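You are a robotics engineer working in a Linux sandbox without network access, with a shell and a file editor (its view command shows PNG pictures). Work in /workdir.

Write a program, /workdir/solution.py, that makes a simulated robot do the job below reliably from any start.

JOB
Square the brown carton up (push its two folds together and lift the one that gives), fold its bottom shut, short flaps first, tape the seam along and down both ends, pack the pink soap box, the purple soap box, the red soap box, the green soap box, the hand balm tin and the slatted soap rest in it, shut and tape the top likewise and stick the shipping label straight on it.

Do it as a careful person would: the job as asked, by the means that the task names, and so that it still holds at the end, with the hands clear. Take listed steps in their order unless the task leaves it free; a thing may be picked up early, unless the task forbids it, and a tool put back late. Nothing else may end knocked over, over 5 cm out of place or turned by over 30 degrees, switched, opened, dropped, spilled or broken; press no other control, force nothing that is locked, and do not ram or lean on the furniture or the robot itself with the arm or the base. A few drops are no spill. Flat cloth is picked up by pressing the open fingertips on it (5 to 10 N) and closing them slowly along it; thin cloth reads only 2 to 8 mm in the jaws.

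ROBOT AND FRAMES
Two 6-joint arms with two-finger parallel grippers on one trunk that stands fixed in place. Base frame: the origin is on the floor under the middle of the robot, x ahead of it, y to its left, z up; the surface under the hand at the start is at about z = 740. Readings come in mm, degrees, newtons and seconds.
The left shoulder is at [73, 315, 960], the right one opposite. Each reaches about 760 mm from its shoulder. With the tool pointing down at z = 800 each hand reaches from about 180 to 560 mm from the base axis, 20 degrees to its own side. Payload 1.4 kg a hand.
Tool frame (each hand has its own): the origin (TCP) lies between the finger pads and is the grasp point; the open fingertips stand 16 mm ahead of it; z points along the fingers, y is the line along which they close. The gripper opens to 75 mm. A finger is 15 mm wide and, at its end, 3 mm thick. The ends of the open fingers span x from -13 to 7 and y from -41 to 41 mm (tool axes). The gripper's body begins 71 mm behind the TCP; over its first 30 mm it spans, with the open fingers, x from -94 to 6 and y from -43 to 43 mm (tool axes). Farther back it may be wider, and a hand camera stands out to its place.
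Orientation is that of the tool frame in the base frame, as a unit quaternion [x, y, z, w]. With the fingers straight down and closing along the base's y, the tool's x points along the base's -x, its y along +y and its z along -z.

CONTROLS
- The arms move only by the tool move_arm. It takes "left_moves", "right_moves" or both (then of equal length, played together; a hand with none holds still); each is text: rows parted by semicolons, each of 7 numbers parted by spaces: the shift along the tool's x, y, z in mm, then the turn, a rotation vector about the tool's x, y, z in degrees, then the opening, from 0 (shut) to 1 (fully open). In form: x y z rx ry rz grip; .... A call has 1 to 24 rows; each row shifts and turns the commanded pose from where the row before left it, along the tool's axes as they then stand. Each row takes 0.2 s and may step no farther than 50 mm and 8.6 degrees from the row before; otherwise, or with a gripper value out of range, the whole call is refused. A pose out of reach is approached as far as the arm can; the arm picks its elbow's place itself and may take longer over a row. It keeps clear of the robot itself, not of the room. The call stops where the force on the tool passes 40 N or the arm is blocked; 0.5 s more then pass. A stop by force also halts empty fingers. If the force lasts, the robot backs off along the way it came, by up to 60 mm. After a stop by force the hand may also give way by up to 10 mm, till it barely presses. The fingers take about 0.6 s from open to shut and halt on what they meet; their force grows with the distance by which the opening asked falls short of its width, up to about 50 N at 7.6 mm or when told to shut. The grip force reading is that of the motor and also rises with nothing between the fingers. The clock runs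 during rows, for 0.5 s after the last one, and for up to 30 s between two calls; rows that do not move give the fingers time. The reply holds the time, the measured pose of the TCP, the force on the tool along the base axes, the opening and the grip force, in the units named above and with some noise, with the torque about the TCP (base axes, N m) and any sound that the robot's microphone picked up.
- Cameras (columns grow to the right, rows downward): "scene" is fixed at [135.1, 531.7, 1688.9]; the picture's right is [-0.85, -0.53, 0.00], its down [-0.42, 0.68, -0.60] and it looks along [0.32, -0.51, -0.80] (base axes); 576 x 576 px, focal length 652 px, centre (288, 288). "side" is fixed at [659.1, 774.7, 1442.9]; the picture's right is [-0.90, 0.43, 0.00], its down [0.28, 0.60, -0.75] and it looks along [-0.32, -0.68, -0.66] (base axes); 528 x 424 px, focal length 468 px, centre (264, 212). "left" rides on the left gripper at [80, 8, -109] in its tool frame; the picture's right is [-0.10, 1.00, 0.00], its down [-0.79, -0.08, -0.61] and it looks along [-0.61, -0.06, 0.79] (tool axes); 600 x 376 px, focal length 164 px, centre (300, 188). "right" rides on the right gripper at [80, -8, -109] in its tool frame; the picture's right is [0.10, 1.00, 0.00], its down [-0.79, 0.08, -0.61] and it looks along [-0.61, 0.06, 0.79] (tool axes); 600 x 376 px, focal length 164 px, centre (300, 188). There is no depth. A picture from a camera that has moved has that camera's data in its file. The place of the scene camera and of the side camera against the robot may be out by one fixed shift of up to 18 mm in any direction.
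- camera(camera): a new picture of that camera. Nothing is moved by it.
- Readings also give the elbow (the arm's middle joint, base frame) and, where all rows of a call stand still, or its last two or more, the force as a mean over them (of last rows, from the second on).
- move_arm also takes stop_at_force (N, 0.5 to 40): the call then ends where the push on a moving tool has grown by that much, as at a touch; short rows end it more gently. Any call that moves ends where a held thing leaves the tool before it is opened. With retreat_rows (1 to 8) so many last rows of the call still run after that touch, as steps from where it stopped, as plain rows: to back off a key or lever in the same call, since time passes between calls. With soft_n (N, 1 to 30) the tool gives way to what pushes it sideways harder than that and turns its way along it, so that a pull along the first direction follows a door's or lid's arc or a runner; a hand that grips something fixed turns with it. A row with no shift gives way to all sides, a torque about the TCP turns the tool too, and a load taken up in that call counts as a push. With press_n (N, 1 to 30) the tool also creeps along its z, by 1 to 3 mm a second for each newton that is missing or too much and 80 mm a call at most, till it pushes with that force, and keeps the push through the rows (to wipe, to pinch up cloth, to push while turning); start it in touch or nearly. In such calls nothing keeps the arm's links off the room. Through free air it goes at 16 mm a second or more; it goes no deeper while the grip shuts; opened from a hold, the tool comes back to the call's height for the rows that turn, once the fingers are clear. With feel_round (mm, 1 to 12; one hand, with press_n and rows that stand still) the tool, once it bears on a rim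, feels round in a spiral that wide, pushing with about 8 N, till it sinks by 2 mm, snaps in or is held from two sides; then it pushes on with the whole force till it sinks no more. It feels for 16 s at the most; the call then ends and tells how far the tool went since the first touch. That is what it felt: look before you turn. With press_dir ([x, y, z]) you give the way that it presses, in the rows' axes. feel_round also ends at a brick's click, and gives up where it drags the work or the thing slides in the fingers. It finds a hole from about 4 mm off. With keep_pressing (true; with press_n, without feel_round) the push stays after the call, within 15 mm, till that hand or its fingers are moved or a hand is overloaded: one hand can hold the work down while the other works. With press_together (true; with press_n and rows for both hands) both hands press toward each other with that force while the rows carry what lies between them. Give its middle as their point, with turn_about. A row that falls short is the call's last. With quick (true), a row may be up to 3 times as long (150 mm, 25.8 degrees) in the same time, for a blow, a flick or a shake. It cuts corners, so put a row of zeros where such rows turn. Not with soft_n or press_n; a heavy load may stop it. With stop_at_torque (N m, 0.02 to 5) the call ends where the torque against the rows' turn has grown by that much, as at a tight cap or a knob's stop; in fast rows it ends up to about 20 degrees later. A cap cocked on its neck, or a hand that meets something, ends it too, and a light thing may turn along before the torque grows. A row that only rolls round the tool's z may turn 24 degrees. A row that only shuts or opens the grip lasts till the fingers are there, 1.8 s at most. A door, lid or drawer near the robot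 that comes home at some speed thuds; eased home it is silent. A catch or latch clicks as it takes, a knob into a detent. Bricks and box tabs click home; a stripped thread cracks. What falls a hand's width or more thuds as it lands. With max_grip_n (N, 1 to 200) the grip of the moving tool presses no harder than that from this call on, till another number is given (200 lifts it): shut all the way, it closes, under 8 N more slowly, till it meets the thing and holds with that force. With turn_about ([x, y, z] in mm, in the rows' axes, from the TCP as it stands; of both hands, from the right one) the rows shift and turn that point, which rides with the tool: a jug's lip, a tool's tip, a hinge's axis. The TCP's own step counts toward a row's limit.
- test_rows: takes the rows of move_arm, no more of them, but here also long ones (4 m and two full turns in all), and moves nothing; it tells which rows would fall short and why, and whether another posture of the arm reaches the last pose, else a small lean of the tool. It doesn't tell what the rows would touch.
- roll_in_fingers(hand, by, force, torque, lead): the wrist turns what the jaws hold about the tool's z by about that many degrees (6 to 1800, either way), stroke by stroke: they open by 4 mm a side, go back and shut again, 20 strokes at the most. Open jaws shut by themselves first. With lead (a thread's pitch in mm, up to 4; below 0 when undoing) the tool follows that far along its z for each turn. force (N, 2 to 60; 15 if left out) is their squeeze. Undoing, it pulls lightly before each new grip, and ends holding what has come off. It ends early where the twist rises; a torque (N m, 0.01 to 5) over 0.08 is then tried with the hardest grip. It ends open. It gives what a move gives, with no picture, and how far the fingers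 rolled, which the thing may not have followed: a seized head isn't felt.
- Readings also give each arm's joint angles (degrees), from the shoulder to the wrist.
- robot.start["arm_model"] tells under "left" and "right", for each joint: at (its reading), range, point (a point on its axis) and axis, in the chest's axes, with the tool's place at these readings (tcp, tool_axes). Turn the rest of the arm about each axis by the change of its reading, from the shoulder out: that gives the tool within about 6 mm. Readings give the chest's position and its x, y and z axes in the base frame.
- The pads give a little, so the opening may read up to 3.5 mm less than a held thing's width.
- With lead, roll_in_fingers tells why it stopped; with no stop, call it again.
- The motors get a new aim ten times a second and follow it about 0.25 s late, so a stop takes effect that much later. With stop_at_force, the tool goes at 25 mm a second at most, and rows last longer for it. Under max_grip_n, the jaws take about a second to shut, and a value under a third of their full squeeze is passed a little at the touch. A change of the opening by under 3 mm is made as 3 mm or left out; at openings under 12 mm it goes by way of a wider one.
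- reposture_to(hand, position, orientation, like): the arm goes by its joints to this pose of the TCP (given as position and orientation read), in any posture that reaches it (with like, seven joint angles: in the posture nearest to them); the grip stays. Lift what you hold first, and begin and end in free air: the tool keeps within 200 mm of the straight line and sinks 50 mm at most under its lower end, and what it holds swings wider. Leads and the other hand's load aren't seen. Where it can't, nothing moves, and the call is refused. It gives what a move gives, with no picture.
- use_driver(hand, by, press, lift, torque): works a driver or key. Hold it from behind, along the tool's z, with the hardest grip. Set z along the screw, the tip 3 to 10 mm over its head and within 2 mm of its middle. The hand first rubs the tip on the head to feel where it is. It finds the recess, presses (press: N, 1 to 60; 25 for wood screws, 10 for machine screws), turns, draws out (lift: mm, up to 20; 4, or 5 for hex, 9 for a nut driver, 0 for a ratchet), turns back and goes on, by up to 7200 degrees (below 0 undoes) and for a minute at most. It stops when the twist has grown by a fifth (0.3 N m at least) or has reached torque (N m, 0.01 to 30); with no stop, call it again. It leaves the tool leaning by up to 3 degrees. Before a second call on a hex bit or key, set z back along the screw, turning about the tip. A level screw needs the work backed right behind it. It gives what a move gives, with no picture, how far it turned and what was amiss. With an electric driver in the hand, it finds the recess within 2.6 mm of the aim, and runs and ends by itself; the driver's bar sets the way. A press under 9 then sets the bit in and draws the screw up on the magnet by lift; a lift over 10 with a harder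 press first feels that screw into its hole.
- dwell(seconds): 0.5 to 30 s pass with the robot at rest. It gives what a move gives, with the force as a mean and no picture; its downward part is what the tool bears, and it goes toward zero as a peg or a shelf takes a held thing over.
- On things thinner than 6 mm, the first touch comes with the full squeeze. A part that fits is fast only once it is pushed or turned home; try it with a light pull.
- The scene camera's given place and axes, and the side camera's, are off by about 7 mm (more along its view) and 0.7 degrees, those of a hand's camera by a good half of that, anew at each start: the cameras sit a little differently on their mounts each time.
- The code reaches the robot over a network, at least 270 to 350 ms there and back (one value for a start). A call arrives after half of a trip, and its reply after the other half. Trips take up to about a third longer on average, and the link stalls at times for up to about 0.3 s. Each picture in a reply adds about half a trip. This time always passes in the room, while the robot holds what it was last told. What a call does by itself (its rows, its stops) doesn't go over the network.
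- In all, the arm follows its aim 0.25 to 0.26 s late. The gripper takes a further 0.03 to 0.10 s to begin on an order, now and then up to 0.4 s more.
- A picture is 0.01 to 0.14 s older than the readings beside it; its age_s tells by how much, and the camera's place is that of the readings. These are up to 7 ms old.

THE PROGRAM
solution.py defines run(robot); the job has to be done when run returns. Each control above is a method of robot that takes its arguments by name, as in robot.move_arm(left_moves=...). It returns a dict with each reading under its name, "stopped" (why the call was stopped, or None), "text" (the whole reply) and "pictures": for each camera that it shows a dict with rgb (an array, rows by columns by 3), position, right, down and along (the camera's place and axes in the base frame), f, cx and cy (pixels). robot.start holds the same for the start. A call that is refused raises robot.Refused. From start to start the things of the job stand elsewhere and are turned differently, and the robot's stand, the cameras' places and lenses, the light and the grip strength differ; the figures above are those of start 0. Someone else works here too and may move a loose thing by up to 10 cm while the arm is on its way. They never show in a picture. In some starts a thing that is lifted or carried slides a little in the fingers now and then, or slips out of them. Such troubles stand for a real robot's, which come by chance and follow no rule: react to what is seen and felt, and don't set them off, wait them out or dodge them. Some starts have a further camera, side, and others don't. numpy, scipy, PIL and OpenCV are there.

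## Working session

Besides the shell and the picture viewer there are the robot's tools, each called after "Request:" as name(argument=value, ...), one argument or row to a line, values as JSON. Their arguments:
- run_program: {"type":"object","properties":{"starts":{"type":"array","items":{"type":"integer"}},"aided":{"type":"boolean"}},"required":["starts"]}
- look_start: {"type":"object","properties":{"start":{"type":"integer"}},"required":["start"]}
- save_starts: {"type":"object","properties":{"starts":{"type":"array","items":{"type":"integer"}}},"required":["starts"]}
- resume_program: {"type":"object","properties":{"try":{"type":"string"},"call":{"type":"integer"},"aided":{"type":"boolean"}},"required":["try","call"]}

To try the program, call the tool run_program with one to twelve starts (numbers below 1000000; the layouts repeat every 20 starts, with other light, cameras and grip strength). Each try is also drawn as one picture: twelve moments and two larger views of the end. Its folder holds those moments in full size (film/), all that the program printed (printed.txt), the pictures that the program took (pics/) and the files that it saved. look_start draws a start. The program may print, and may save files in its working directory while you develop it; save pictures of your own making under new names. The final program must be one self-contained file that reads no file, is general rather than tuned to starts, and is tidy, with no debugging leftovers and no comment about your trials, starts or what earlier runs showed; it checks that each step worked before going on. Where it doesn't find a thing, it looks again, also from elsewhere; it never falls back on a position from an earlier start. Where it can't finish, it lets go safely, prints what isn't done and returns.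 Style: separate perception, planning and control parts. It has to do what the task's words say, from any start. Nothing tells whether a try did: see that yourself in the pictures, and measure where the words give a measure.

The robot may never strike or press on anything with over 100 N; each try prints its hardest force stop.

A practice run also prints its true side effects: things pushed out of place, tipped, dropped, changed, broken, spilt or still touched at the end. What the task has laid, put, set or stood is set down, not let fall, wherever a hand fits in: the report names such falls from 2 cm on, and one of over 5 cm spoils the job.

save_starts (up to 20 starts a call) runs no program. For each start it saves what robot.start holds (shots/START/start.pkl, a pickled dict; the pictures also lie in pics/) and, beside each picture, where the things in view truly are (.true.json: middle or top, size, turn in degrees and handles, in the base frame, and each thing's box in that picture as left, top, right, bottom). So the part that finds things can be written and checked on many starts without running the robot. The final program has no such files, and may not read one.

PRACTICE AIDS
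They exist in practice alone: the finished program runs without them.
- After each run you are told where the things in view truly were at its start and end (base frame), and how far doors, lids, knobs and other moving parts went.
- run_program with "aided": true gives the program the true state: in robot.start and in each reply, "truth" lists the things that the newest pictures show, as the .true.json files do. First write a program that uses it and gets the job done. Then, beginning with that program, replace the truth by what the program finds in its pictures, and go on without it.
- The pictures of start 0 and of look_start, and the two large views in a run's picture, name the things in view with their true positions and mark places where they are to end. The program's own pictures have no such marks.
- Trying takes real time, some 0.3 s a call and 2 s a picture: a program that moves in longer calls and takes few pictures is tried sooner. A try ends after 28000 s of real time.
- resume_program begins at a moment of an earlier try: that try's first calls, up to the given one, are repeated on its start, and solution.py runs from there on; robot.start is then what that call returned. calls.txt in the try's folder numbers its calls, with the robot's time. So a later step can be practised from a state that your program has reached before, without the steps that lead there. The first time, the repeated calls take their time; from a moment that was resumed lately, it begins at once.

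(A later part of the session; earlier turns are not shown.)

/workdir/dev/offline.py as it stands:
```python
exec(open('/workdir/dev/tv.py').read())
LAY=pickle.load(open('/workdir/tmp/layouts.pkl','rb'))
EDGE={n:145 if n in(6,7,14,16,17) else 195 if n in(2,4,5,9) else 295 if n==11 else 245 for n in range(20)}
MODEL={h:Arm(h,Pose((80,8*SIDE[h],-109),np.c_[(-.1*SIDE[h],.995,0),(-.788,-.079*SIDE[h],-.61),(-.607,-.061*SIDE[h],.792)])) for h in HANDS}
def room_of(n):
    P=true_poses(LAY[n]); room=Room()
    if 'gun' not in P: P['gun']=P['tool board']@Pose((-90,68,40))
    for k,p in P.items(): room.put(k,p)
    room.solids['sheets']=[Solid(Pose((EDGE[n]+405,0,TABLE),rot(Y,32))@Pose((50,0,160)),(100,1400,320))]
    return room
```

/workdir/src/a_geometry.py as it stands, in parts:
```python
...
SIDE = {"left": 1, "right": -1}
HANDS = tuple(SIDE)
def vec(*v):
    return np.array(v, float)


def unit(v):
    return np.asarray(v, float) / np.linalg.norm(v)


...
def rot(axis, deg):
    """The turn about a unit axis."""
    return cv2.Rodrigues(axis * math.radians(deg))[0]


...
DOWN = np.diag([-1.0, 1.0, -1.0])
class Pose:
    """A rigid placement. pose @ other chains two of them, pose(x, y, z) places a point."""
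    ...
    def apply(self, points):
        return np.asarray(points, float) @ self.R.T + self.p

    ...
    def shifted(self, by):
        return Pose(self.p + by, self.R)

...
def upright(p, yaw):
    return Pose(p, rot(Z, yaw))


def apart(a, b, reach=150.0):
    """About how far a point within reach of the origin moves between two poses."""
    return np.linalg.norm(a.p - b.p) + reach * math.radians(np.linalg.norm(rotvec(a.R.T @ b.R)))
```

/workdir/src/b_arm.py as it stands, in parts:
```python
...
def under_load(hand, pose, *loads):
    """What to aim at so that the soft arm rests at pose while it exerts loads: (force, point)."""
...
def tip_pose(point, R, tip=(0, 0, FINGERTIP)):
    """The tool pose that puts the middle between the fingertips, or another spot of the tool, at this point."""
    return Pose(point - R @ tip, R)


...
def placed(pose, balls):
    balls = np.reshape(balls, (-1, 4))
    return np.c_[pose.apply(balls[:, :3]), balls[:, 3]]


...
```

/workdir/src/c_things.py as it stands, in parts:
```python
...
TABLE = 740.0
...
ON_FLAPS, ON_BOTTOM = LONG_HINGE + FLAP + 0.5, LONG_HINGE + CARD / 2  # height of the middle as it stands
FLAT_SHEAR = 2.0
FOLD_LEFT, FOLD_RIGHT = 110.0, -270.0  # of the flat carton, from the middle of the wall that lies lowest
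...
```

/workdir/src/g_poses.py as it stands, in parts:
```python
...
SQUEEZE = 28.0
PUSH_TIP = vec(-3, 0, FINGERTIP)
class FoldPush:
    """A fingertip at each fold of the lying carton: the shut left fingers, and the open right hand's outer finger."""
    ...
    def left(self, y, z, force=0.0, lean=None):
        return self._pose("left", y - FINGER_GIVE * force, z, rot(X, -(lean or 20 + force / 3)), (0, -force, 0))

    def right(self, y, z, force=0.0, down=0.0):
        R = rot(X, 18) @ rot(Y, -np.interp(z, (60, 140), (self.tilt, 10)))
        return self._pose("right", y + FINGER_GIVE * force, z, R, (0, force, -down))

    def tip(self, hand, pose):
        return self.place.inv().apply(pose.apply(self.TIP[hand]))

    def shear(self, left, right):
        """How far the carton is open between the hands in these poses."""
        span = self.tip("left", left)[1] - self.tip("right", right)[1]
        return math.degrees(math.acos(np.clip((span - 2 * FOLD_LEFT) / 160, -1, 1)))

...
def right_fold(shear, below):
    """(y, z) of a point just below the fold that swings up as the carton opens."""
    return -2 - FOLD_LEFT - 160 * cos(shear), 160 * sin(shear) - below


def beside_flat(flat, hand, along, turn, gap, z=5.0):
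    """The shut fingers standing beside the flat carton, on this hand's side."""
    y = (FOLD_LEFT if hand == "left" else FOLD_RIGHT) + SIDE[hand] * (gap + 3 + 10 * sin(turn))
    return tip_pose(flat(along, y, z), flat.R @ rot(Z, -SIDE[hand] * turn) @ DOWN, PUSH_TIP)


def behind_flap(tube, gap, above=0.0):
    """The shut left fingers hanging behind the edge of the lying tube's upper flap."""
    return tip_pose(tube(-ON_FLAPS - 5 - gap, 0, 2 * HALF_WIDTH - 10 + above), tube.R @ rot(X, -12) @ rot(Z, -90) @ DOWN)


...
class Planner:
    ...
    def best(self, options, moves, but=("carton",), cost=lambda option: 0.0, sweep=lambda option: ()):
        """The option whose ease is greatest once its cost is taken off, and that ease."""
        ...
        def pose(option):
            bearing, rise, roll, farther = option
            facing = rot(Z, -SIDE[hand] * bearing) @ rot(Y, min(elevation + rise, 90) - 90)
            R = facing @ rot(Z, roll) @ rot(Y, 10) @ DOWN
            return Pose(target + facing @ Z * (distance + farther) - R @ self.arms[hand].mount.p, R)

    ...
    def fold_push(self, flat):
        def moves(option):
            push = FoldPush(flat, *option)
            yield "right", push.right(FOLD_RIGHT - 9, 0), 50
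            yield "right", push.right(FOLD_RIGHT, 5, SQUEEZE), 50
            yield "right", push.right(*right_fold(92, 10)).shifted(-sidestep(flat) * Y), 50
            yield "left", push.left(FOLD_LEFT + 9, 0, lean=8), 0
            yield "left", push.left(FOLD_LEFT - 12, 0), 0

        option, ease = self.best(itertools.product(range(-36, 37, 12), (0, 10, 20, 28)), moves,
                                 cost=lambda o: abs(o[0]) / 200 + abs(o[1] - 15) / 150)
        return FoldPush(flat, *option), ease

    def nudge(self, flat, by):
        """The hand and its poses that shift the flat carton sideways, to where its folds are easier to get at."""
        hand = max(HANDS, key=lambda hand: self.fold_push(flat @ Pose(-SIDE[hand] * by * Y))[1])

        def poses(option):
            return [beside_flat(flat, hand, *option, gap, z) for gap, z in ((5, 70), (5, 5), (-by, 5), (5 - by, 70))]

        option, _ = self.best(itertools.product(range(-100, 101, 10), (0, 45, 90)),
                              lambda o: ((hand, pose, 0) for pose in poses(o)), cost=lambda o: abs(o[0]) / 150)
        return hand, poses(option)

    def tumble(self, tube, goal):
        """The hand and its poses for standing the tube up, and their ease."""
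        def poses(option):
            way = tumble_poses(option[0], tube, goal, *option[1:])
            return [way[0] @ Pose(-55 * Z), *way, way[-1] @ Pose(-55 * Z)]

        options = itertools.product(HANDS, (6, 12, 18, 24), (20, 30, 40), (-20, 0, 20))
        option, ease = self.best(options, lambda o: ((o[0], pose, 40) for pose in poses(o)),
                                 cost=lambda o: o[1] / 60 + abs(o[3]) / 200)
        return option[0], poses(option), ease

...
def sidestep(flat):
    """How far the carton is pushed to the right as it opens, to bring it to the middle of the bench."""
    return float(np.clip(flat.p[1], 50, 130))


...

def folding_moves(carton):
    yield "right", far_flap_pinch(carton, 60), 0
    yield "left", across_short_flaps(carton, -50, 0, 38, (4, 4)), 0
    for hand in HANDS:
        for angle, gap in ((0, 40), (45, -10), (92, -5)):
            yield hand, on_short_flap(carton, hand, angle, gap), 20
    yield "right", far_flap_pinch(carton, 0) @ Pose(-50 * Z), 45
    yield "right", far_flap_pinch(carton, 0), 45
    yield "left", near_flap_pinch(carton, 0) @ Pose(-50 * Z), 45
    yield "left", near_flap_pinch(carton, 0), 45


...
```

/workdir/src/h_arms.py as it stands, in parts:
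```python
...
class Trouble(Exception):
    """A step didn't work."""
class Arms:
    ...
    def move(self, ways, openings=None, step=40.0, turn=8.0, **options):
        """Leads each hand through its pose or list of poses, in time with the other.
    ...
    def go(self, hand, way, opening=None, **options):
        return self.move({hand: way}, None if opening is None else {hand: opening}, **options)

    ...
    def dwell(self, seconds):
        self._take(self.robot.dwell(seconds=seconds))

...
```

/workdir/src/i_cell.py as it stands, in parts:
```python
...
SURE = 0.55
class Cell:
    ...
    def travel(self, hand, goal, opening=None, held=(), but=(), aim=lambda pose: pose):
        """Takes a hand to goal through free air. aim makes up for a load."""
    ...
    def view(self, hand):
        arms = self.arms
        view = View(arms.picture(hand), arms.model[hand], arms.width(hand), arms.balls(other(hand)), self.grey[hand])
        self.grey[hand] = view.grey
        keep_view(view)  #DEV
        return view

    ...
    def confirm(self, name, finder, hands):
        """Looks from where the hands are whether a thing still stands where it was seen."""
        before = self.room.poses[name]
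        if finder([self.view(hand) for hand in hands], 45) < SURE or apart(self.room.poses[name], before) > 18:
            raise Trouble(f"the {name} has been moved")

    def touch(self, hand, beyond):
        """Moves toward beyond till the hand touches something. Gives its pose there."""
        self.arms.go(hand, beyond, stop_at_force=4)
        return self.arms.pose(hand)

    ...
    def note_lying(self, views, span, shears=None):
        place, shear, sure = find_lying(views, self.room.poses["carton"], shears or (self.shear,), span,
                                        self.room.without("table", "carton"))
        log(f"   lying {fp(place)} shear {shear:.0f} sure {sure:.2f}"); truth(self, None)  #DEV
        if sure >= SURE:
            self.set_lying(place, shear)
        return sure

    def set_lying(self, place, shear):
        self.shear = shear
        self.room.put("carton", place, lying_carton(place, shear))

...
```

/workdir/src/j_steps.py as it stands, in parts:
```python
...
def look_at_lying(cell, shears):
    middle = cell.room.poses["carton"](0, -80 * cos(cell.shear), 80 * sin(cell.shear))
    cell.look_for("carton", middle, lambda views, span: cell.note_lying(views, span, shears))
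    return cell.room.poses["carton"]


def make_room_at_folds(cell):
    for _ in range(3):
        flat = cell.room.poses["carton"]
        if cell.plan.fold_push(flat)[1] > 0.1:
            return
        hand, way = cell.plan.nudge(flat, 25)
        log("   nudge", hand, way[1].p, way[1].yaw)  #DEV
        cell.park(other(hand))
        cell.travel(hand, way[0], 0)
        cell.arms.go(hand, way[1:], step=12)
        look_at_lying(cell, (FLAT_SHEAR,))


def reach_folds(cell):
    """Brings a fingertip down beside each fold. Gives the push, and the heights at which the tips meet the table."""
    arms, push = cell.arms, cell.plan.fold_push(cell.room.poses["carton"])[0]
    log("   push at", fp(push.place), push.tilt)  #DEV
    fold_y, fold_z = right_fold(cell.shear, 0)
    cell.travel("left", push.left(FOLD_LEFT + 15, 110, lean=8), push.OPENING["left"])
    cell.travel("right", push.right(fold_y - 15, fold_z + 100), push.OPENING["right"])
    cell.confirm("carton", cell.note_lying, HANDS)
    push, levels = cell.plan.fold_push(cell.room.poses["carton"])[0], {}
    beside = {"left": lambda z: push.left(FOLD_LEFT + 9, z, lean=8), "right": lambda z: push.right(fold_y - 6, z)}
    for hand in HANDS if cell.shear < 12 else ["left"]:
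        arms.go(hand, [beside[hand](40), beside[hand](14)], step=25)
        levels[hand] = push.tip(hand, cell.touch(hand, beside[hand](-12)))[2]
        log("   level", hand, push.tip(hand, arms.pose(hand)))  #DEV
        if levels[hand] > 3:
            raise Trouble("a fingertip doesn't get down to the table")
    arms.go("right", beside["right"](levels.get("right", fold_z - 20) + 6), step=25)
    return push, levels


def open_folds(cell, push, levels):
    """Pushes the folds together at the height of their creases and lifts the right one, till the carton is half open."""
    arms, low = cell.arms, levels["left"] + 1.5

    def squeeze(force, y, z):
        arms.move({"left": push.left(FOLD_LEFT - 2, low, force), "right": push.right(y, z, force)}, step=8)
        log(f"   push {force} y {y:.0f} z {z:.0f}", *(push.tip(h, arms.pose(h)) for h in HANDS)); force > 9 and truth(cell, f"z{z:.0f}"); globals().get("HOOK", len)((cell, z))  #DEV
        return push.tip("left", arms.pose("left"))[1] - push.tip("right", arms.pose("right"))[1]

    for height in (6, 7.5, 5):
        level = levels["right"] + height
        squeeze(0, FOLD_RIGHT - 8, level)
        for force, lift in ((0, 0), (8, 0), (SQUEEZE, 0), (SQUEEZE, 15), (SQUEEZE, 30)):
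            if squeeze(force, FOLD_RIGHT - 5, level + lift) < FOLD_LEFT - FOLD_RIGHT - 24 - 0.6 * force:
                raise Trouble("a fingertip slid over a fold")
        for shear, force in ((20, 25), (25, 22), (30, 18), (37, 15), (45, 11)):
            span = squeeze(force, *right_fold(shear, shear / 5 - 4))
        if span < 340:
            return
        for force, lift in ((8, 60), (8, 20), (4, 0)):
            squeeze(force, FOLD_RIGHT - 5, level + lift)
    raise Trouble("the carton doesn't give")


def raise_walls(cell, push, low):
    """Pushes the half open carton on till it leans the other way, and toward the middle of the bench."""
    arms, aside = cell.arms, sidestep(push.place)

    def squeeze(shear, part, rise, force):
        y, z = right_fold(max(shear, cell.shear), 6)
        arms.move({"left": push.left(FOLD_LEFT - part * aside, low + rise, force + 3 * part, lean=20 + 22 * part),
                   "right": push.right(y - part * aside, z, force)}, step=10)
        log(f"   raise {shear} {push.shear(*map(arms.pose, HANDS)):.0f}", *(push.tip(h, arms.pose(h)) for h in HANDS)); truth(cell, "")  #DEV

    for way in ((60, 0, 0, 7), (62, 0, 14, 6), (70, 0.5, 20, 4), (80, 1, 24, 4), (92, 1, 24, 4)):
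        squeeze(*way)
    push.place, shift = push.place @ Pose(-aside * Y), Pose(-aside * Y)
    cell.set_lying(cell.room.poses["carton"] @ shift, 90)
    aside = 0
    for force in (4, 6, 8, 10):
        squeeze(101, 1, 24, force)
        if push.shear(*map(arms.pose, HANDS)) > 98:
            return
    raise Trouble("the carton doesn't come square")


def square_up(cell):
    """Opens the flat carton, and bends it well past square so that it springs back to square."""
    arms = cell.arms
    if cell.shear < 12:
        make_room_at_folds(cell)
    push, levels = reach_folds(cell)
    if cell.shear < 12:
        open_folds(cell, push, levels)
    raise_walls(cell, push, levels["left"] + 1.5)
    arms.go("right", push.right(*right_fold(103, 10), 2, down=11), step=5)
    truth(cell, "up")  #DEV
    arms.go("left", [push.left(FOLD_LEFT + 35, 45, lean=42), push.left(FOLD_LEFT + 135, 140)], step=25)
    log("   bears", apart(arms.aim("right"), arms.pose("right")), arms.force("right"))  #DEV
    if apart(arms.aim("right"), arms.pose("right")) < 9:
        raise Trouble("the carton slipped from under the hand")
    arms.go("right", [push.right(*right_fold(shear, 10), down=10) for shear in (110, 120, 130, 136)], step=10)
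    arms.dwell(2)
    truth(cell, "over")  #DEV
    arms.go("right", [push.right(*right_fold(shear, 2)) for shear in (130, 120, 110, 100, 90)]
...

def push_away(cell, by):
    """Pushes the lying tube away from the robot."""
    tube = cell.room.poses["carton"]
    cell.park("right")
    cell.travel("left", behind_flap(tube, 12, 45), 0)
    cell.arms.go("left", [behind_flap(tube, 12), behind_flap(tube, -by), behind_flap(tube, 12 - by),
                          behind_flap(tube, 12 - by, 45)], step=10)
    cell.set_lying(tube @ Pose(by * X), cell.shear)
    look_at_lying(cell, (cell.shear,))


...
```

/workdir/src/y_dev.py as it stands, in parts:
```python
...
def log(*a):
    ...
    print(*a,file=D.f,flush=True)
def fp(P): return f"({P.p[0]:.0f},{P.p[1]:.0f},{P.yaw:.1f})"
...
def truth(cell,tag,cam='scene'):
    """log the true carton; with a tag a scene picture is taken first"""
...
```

View /workdir/tmp/a.png

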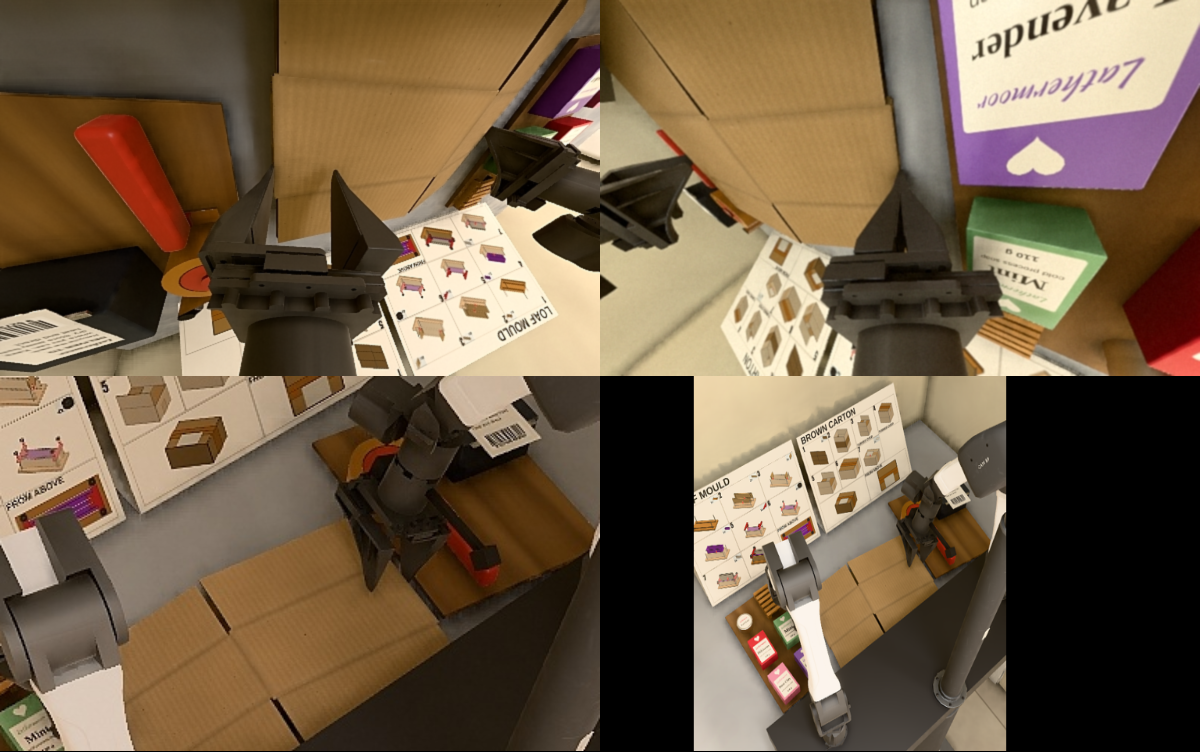

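```bash
cd /workdir
python3 - <<'EOF'
p='src/j_steps.py'; s=open(p).read()
a=s.index('def make_room_at_folds'); b=s.index('def reach_folds')
s=s[:a]+'''def slide_flat(cell):
    """Draws the flat carton under two fingertips to where there is room to open it."""
    arms = cell.arms
    for _ in range(3):
        flat = cell.room.poses["carton"]
        goal = cell.plan.opening_place(flat)
        log("   slide to", fp(goal))  #DEV
        if apart(goal, flat) < 1:
            return
        for hand in HANDS:
            cell.travel(hand, on_flat(flat, hand, 90), 0)
        cell.confirm("carton", cell.note_lying, HANDS)
        arms.move({hand: on_flat(flat, hand, 26) for hand in HANDS}, step=25)
        level = {hand: cell.touch(hand, on_flat(flat, hand, -3)).apply(PUSH_TIP)[2] - TABLE for hand in HANDS}
        drag = 3.5 * unit(goal.p - flat.p + 1e-3 * X)
        arms.move({hand: [on_flat(flat, hand, level[hand], -7 * Z), on_flat(goal, hand, level[hand], drag - 7 * Z),
                          on_flat(goal, hand, level[hand], -7 * Z), on_flat(goal, hand, 90)] for hand in HANDS}, step=10)
        cell.set_lying(goal, FLAT_SHEAR)
        if cell.note_lying([cell.view(hand) for hand in HANDS], 90) < SURE:
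            look_at_lying(cell, (FLAT_SHEAR,))


'''+s[b:]
s=s.replace("make_room_at_folds(cell)","slide_flat(cell)")
s=s.replace('''; force > 9 and truth(cell, f"z{z:.0f}"); globals().get("HOOK", len)((cell, z))''','')
s=s.replace("((20, 25), (25, 22), (30, 18), (37, 15), (45, 11)):\n            span = squeeze(force, *right_fold(shear, shear / 5 - 4))\n","((20, 25), (30, 18), (45, 11)):\n            span = squeeze(force, *right_fold(shear, shear / 5 - 4))\n        truth(cell, \"45\")  #DEV\n")
a=s.index('def raise_walls'); b=s.index('def push_away')
s=s[:a]+'''def raise_walls(cell, push, low):
    """Pushes the half open carton on till it leans the other way, and toward the middle of the bench."""
    arms, aside = cell.arms, sidestep(push.place)

    def squeeze(shear, force, rise, lean, shift=0.0):
        y, z = right_fold(max(shear, cell.shear), 6)
        arms.move({"left": push.left(FOLD_LEFT - shift, low + rise, force, lean), "right": push.right(y - shift, z, force)},
                  step=10)
        log(f"   raise {shear} {push.shear(*map(arms.pose, HANDS)):.0f}", *(push.tip(h, arms.pose(h)) for h in HANDS))  #DEV
        return push.shear(*map(arms.pose, HANDS))

    squeeze(60, 7, 0, 22)
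    squeeze(65, 6, 12, 22)
    squeeze(82, 5, 13, 30, aside)
    push.place, push.tilt = push.place @ Pose(-aside * Y), 10
    cell.set_lying(cell.room.poses["carton"] @ Pose(-aside * Y), 90)
    if not any(squeeze(99, force, 13, 37) > 99 for force in (3, 5, 7, 9)):
        raise Trouble("the carton doesn't come square")
    truth(cell, "up")  #DEV


def square_up(cell):
    """Opens the flat carton, and bends it well past square so that it springs back to square."""
    arms = cell.arms
    if cell.shear < 12:
        slide_flat(cell)
    push, levels = reach_folds(cell)
    if cell.shear < 12:
        open_folds(cell, push, levels)
    raise_walls(cell, push, levels["left"] + 1.5)
    arms.go("right", push.right(*right_fold(106, 10), 2, down=9), step=5)
    arms.go("left", [push.left(FOLD_LEFT + 35, 40, lean=40), push.left(FOLD_LEFT + 135, 140)], step=25)
    truth(cell, "held")  #DEV
    arms.go("right", [push.right(*right_fold(shear, 10), down=down) for shear, down in ((115, 7), (126, 4))], step=10)
    arms.go("right", [push.right(*right_fold(shear, 10)) for shear in (135, 143)], stop_at_force=12)
    arms.dwell(2)
    truth(cell, "over")  #DEV
    arms.go("right", [push.right(*right_fold(shear, 2)) for shear in (130, 120, 110, 100, 90)]
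            + [push.right(*right_fold(85, -50))], step=15)
    look_at_lying(cell, (87,))
    if cell.shear < 80:
        raise Trouble("the carton sprang back")


'''+s[b:]
open(p,'w').write(s)

p='src/g_poses.py'; s=open(p).read()
a=s.index('def beside_flat'); b=s.index('def behind_flap')
s=s[:a]+'''def on_flat(flat, hand, z, push=(0, 0, 0)):
    """The shut fingers standing on the flat carton, toward this hand's fold."""
    point = flat(0, -80 + 125 * SIDE[hand], z)
    return under_load(hand, tip_pose(point, flat.R @ rot(Z, -20 * SIDE[hand]) @ DOWN, PUSH_TIP), (vec(*push), point))


'''+s[b:]
a=s.index('    def nudge(self'); b=s.index('    def tumble(self')
s=s[:a]+'''    def opening_place(self, flat):
        """Where the flat carton is best opened: where it lies, if there is room at its folds and toward the robot."""
        def sweep(place):
            return placed(place, [(x, y, 5, 0) for x in (-ON_FLAPS, 0, ON_FLAPS) for y in (FOLD_LEFT, -80, FOLD_RIGHT)])

        if flat.p[0] > 352 and abs(flat.yaw) < 20 and self.fold_push(flat)[1] > 0.1:
            return flat
        options = [upright((x, y, TABLE), yaw) for x in (368, 385, 400) for y in range(-60, 181, 10) for yaw in range(-9, 10, 3)]
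        return self.best(options, lambda place: fold_moves(FoldPush(place, 0, 10)), sweep=sweep,
                         cost=lambda place: apart(place, flat) / 500)[0]

'''+s[b:]
a=s.index('        def moves(option):\n            push = FoldPush'); b=s.index('        option, ease = self.best(itertools.product(range(-36')
s=s[:a]+s[b:]
s=s.replace("(0, 10, 20, 28)), moves,\n","(0, 10, 20, 28)),\n                                 lambda o: fold_moves(FoldPush(flat, *o)),\n")
s=s.replace('''def folding_moves(carton):''','''def fold_moves(push):
    yield "right", push.right(FOLD_RIGHT - 9, 0), 50
    yield "right", push.right(FOLD_RIGHT, 5, SQUEEZE), 50
    yield "left", push.left(FOLD_LEFT + 9, 0, lean=8), 0
    yield "left", push.left(FOLD_LEFT - 12, 0), 0
    yield "right", push.right(*right_fold(92, 10)).shifted(-sidestep(push.place) * Y), 50


def folding_moves(carton):''')
open(p,'w').write(s)
EOF
python3 dev/dryrun.py 6 7 14 16 17 19 8 11 2>&1 | tail -8; python3 dev/dryrun.py 6 7 14 16 17 19 -v | grep -E "slide to|tumble"
```

```text
6 | square_up m10 g19to a80 35s | stand_up m10 g53ro a71 17s | fold_shor m7 g99 a-2 26s | turn_to_t m7 g99 a80 16s | fold_long m12 g99 a17 11s
7 | square_up m10 g12ro a48 38s | stand_up m10 g53ro a52 18s | fold_shor m8 g99 a1 26s | turn_to_t m7 g99 a65 18s | fold_long m13 g99 a18 10s
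14 | square_up m10 g11go a91 34s | stand_up m10 g23ro a78 23s | fold_shor m7 g99 a-2 26s | turn_to_t m6 g99 a99 16s | fold_long m12 g99 a17 11s
16 | square_up m10 g8go a88 34s | stand_up m10 g19ro a78 23s | fold_shor m7 g99 a-2 26s | turn_to_t m7 g96ro a46 16s | fold_long m14 g99 a18 11s
17 | square_up m10 g11ro a51 36s | stand_up m5 g8ro a50 21s | fold_shor m8 g99 a1 26s | turn_to_t m7 g99 a64 17s | fold_long m11 g99 a17 11s
19 | square_up m10 g16go a80 34s | stand_up m10 g25ro a83 21s | fold_shor m7 g99 a-2 26s | turn_to_t m7 g99 a80 16s | fold_long m12 g99 a17 11s
8 | square_up m10 g17to a90 26s | stand_up m5 g35ro a71 20s | fold_shor m7 g99 a-2 26s | turn_to_t m7 g99 a80 16s | fold_long m11 g99 a17 11s
11 | square_up m7 g19go a52 29s | stand_up m10 g29ro a52 19s | fold_shor m8 g99 a1 26s | turn_to_t m7 g99 a62 17s | fold_long m11 g99 a17 11s
   slide to (400,60,9.0)
   slide to (400,60,9.0)
   tumble right to (345,0,-20.0) 0.94
   slide to (400,70,9.0)
   slide to (400,70,9.0)
   tumble right to (345,0,-20.0) 0.95
   slide to (368,0,-9.0)
   slide to (368,0,-9.0)
   tumble right to (360,-15,-20.0) 0.90
   slide to (368,50,-6.0)
   slide to (368,50,-6.0)
   tumble right to (345,0,-20.0) 0.94
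   slide to (368,60,-9.0)
   slide to (368,60,-9.0)
   tumble right to (345,0,-20.0) 0.32
   slide to (400,50,-9.0)
   slide to (400,50,-9.0)
   tumble right to (345,0,-20.0) 1.00
```

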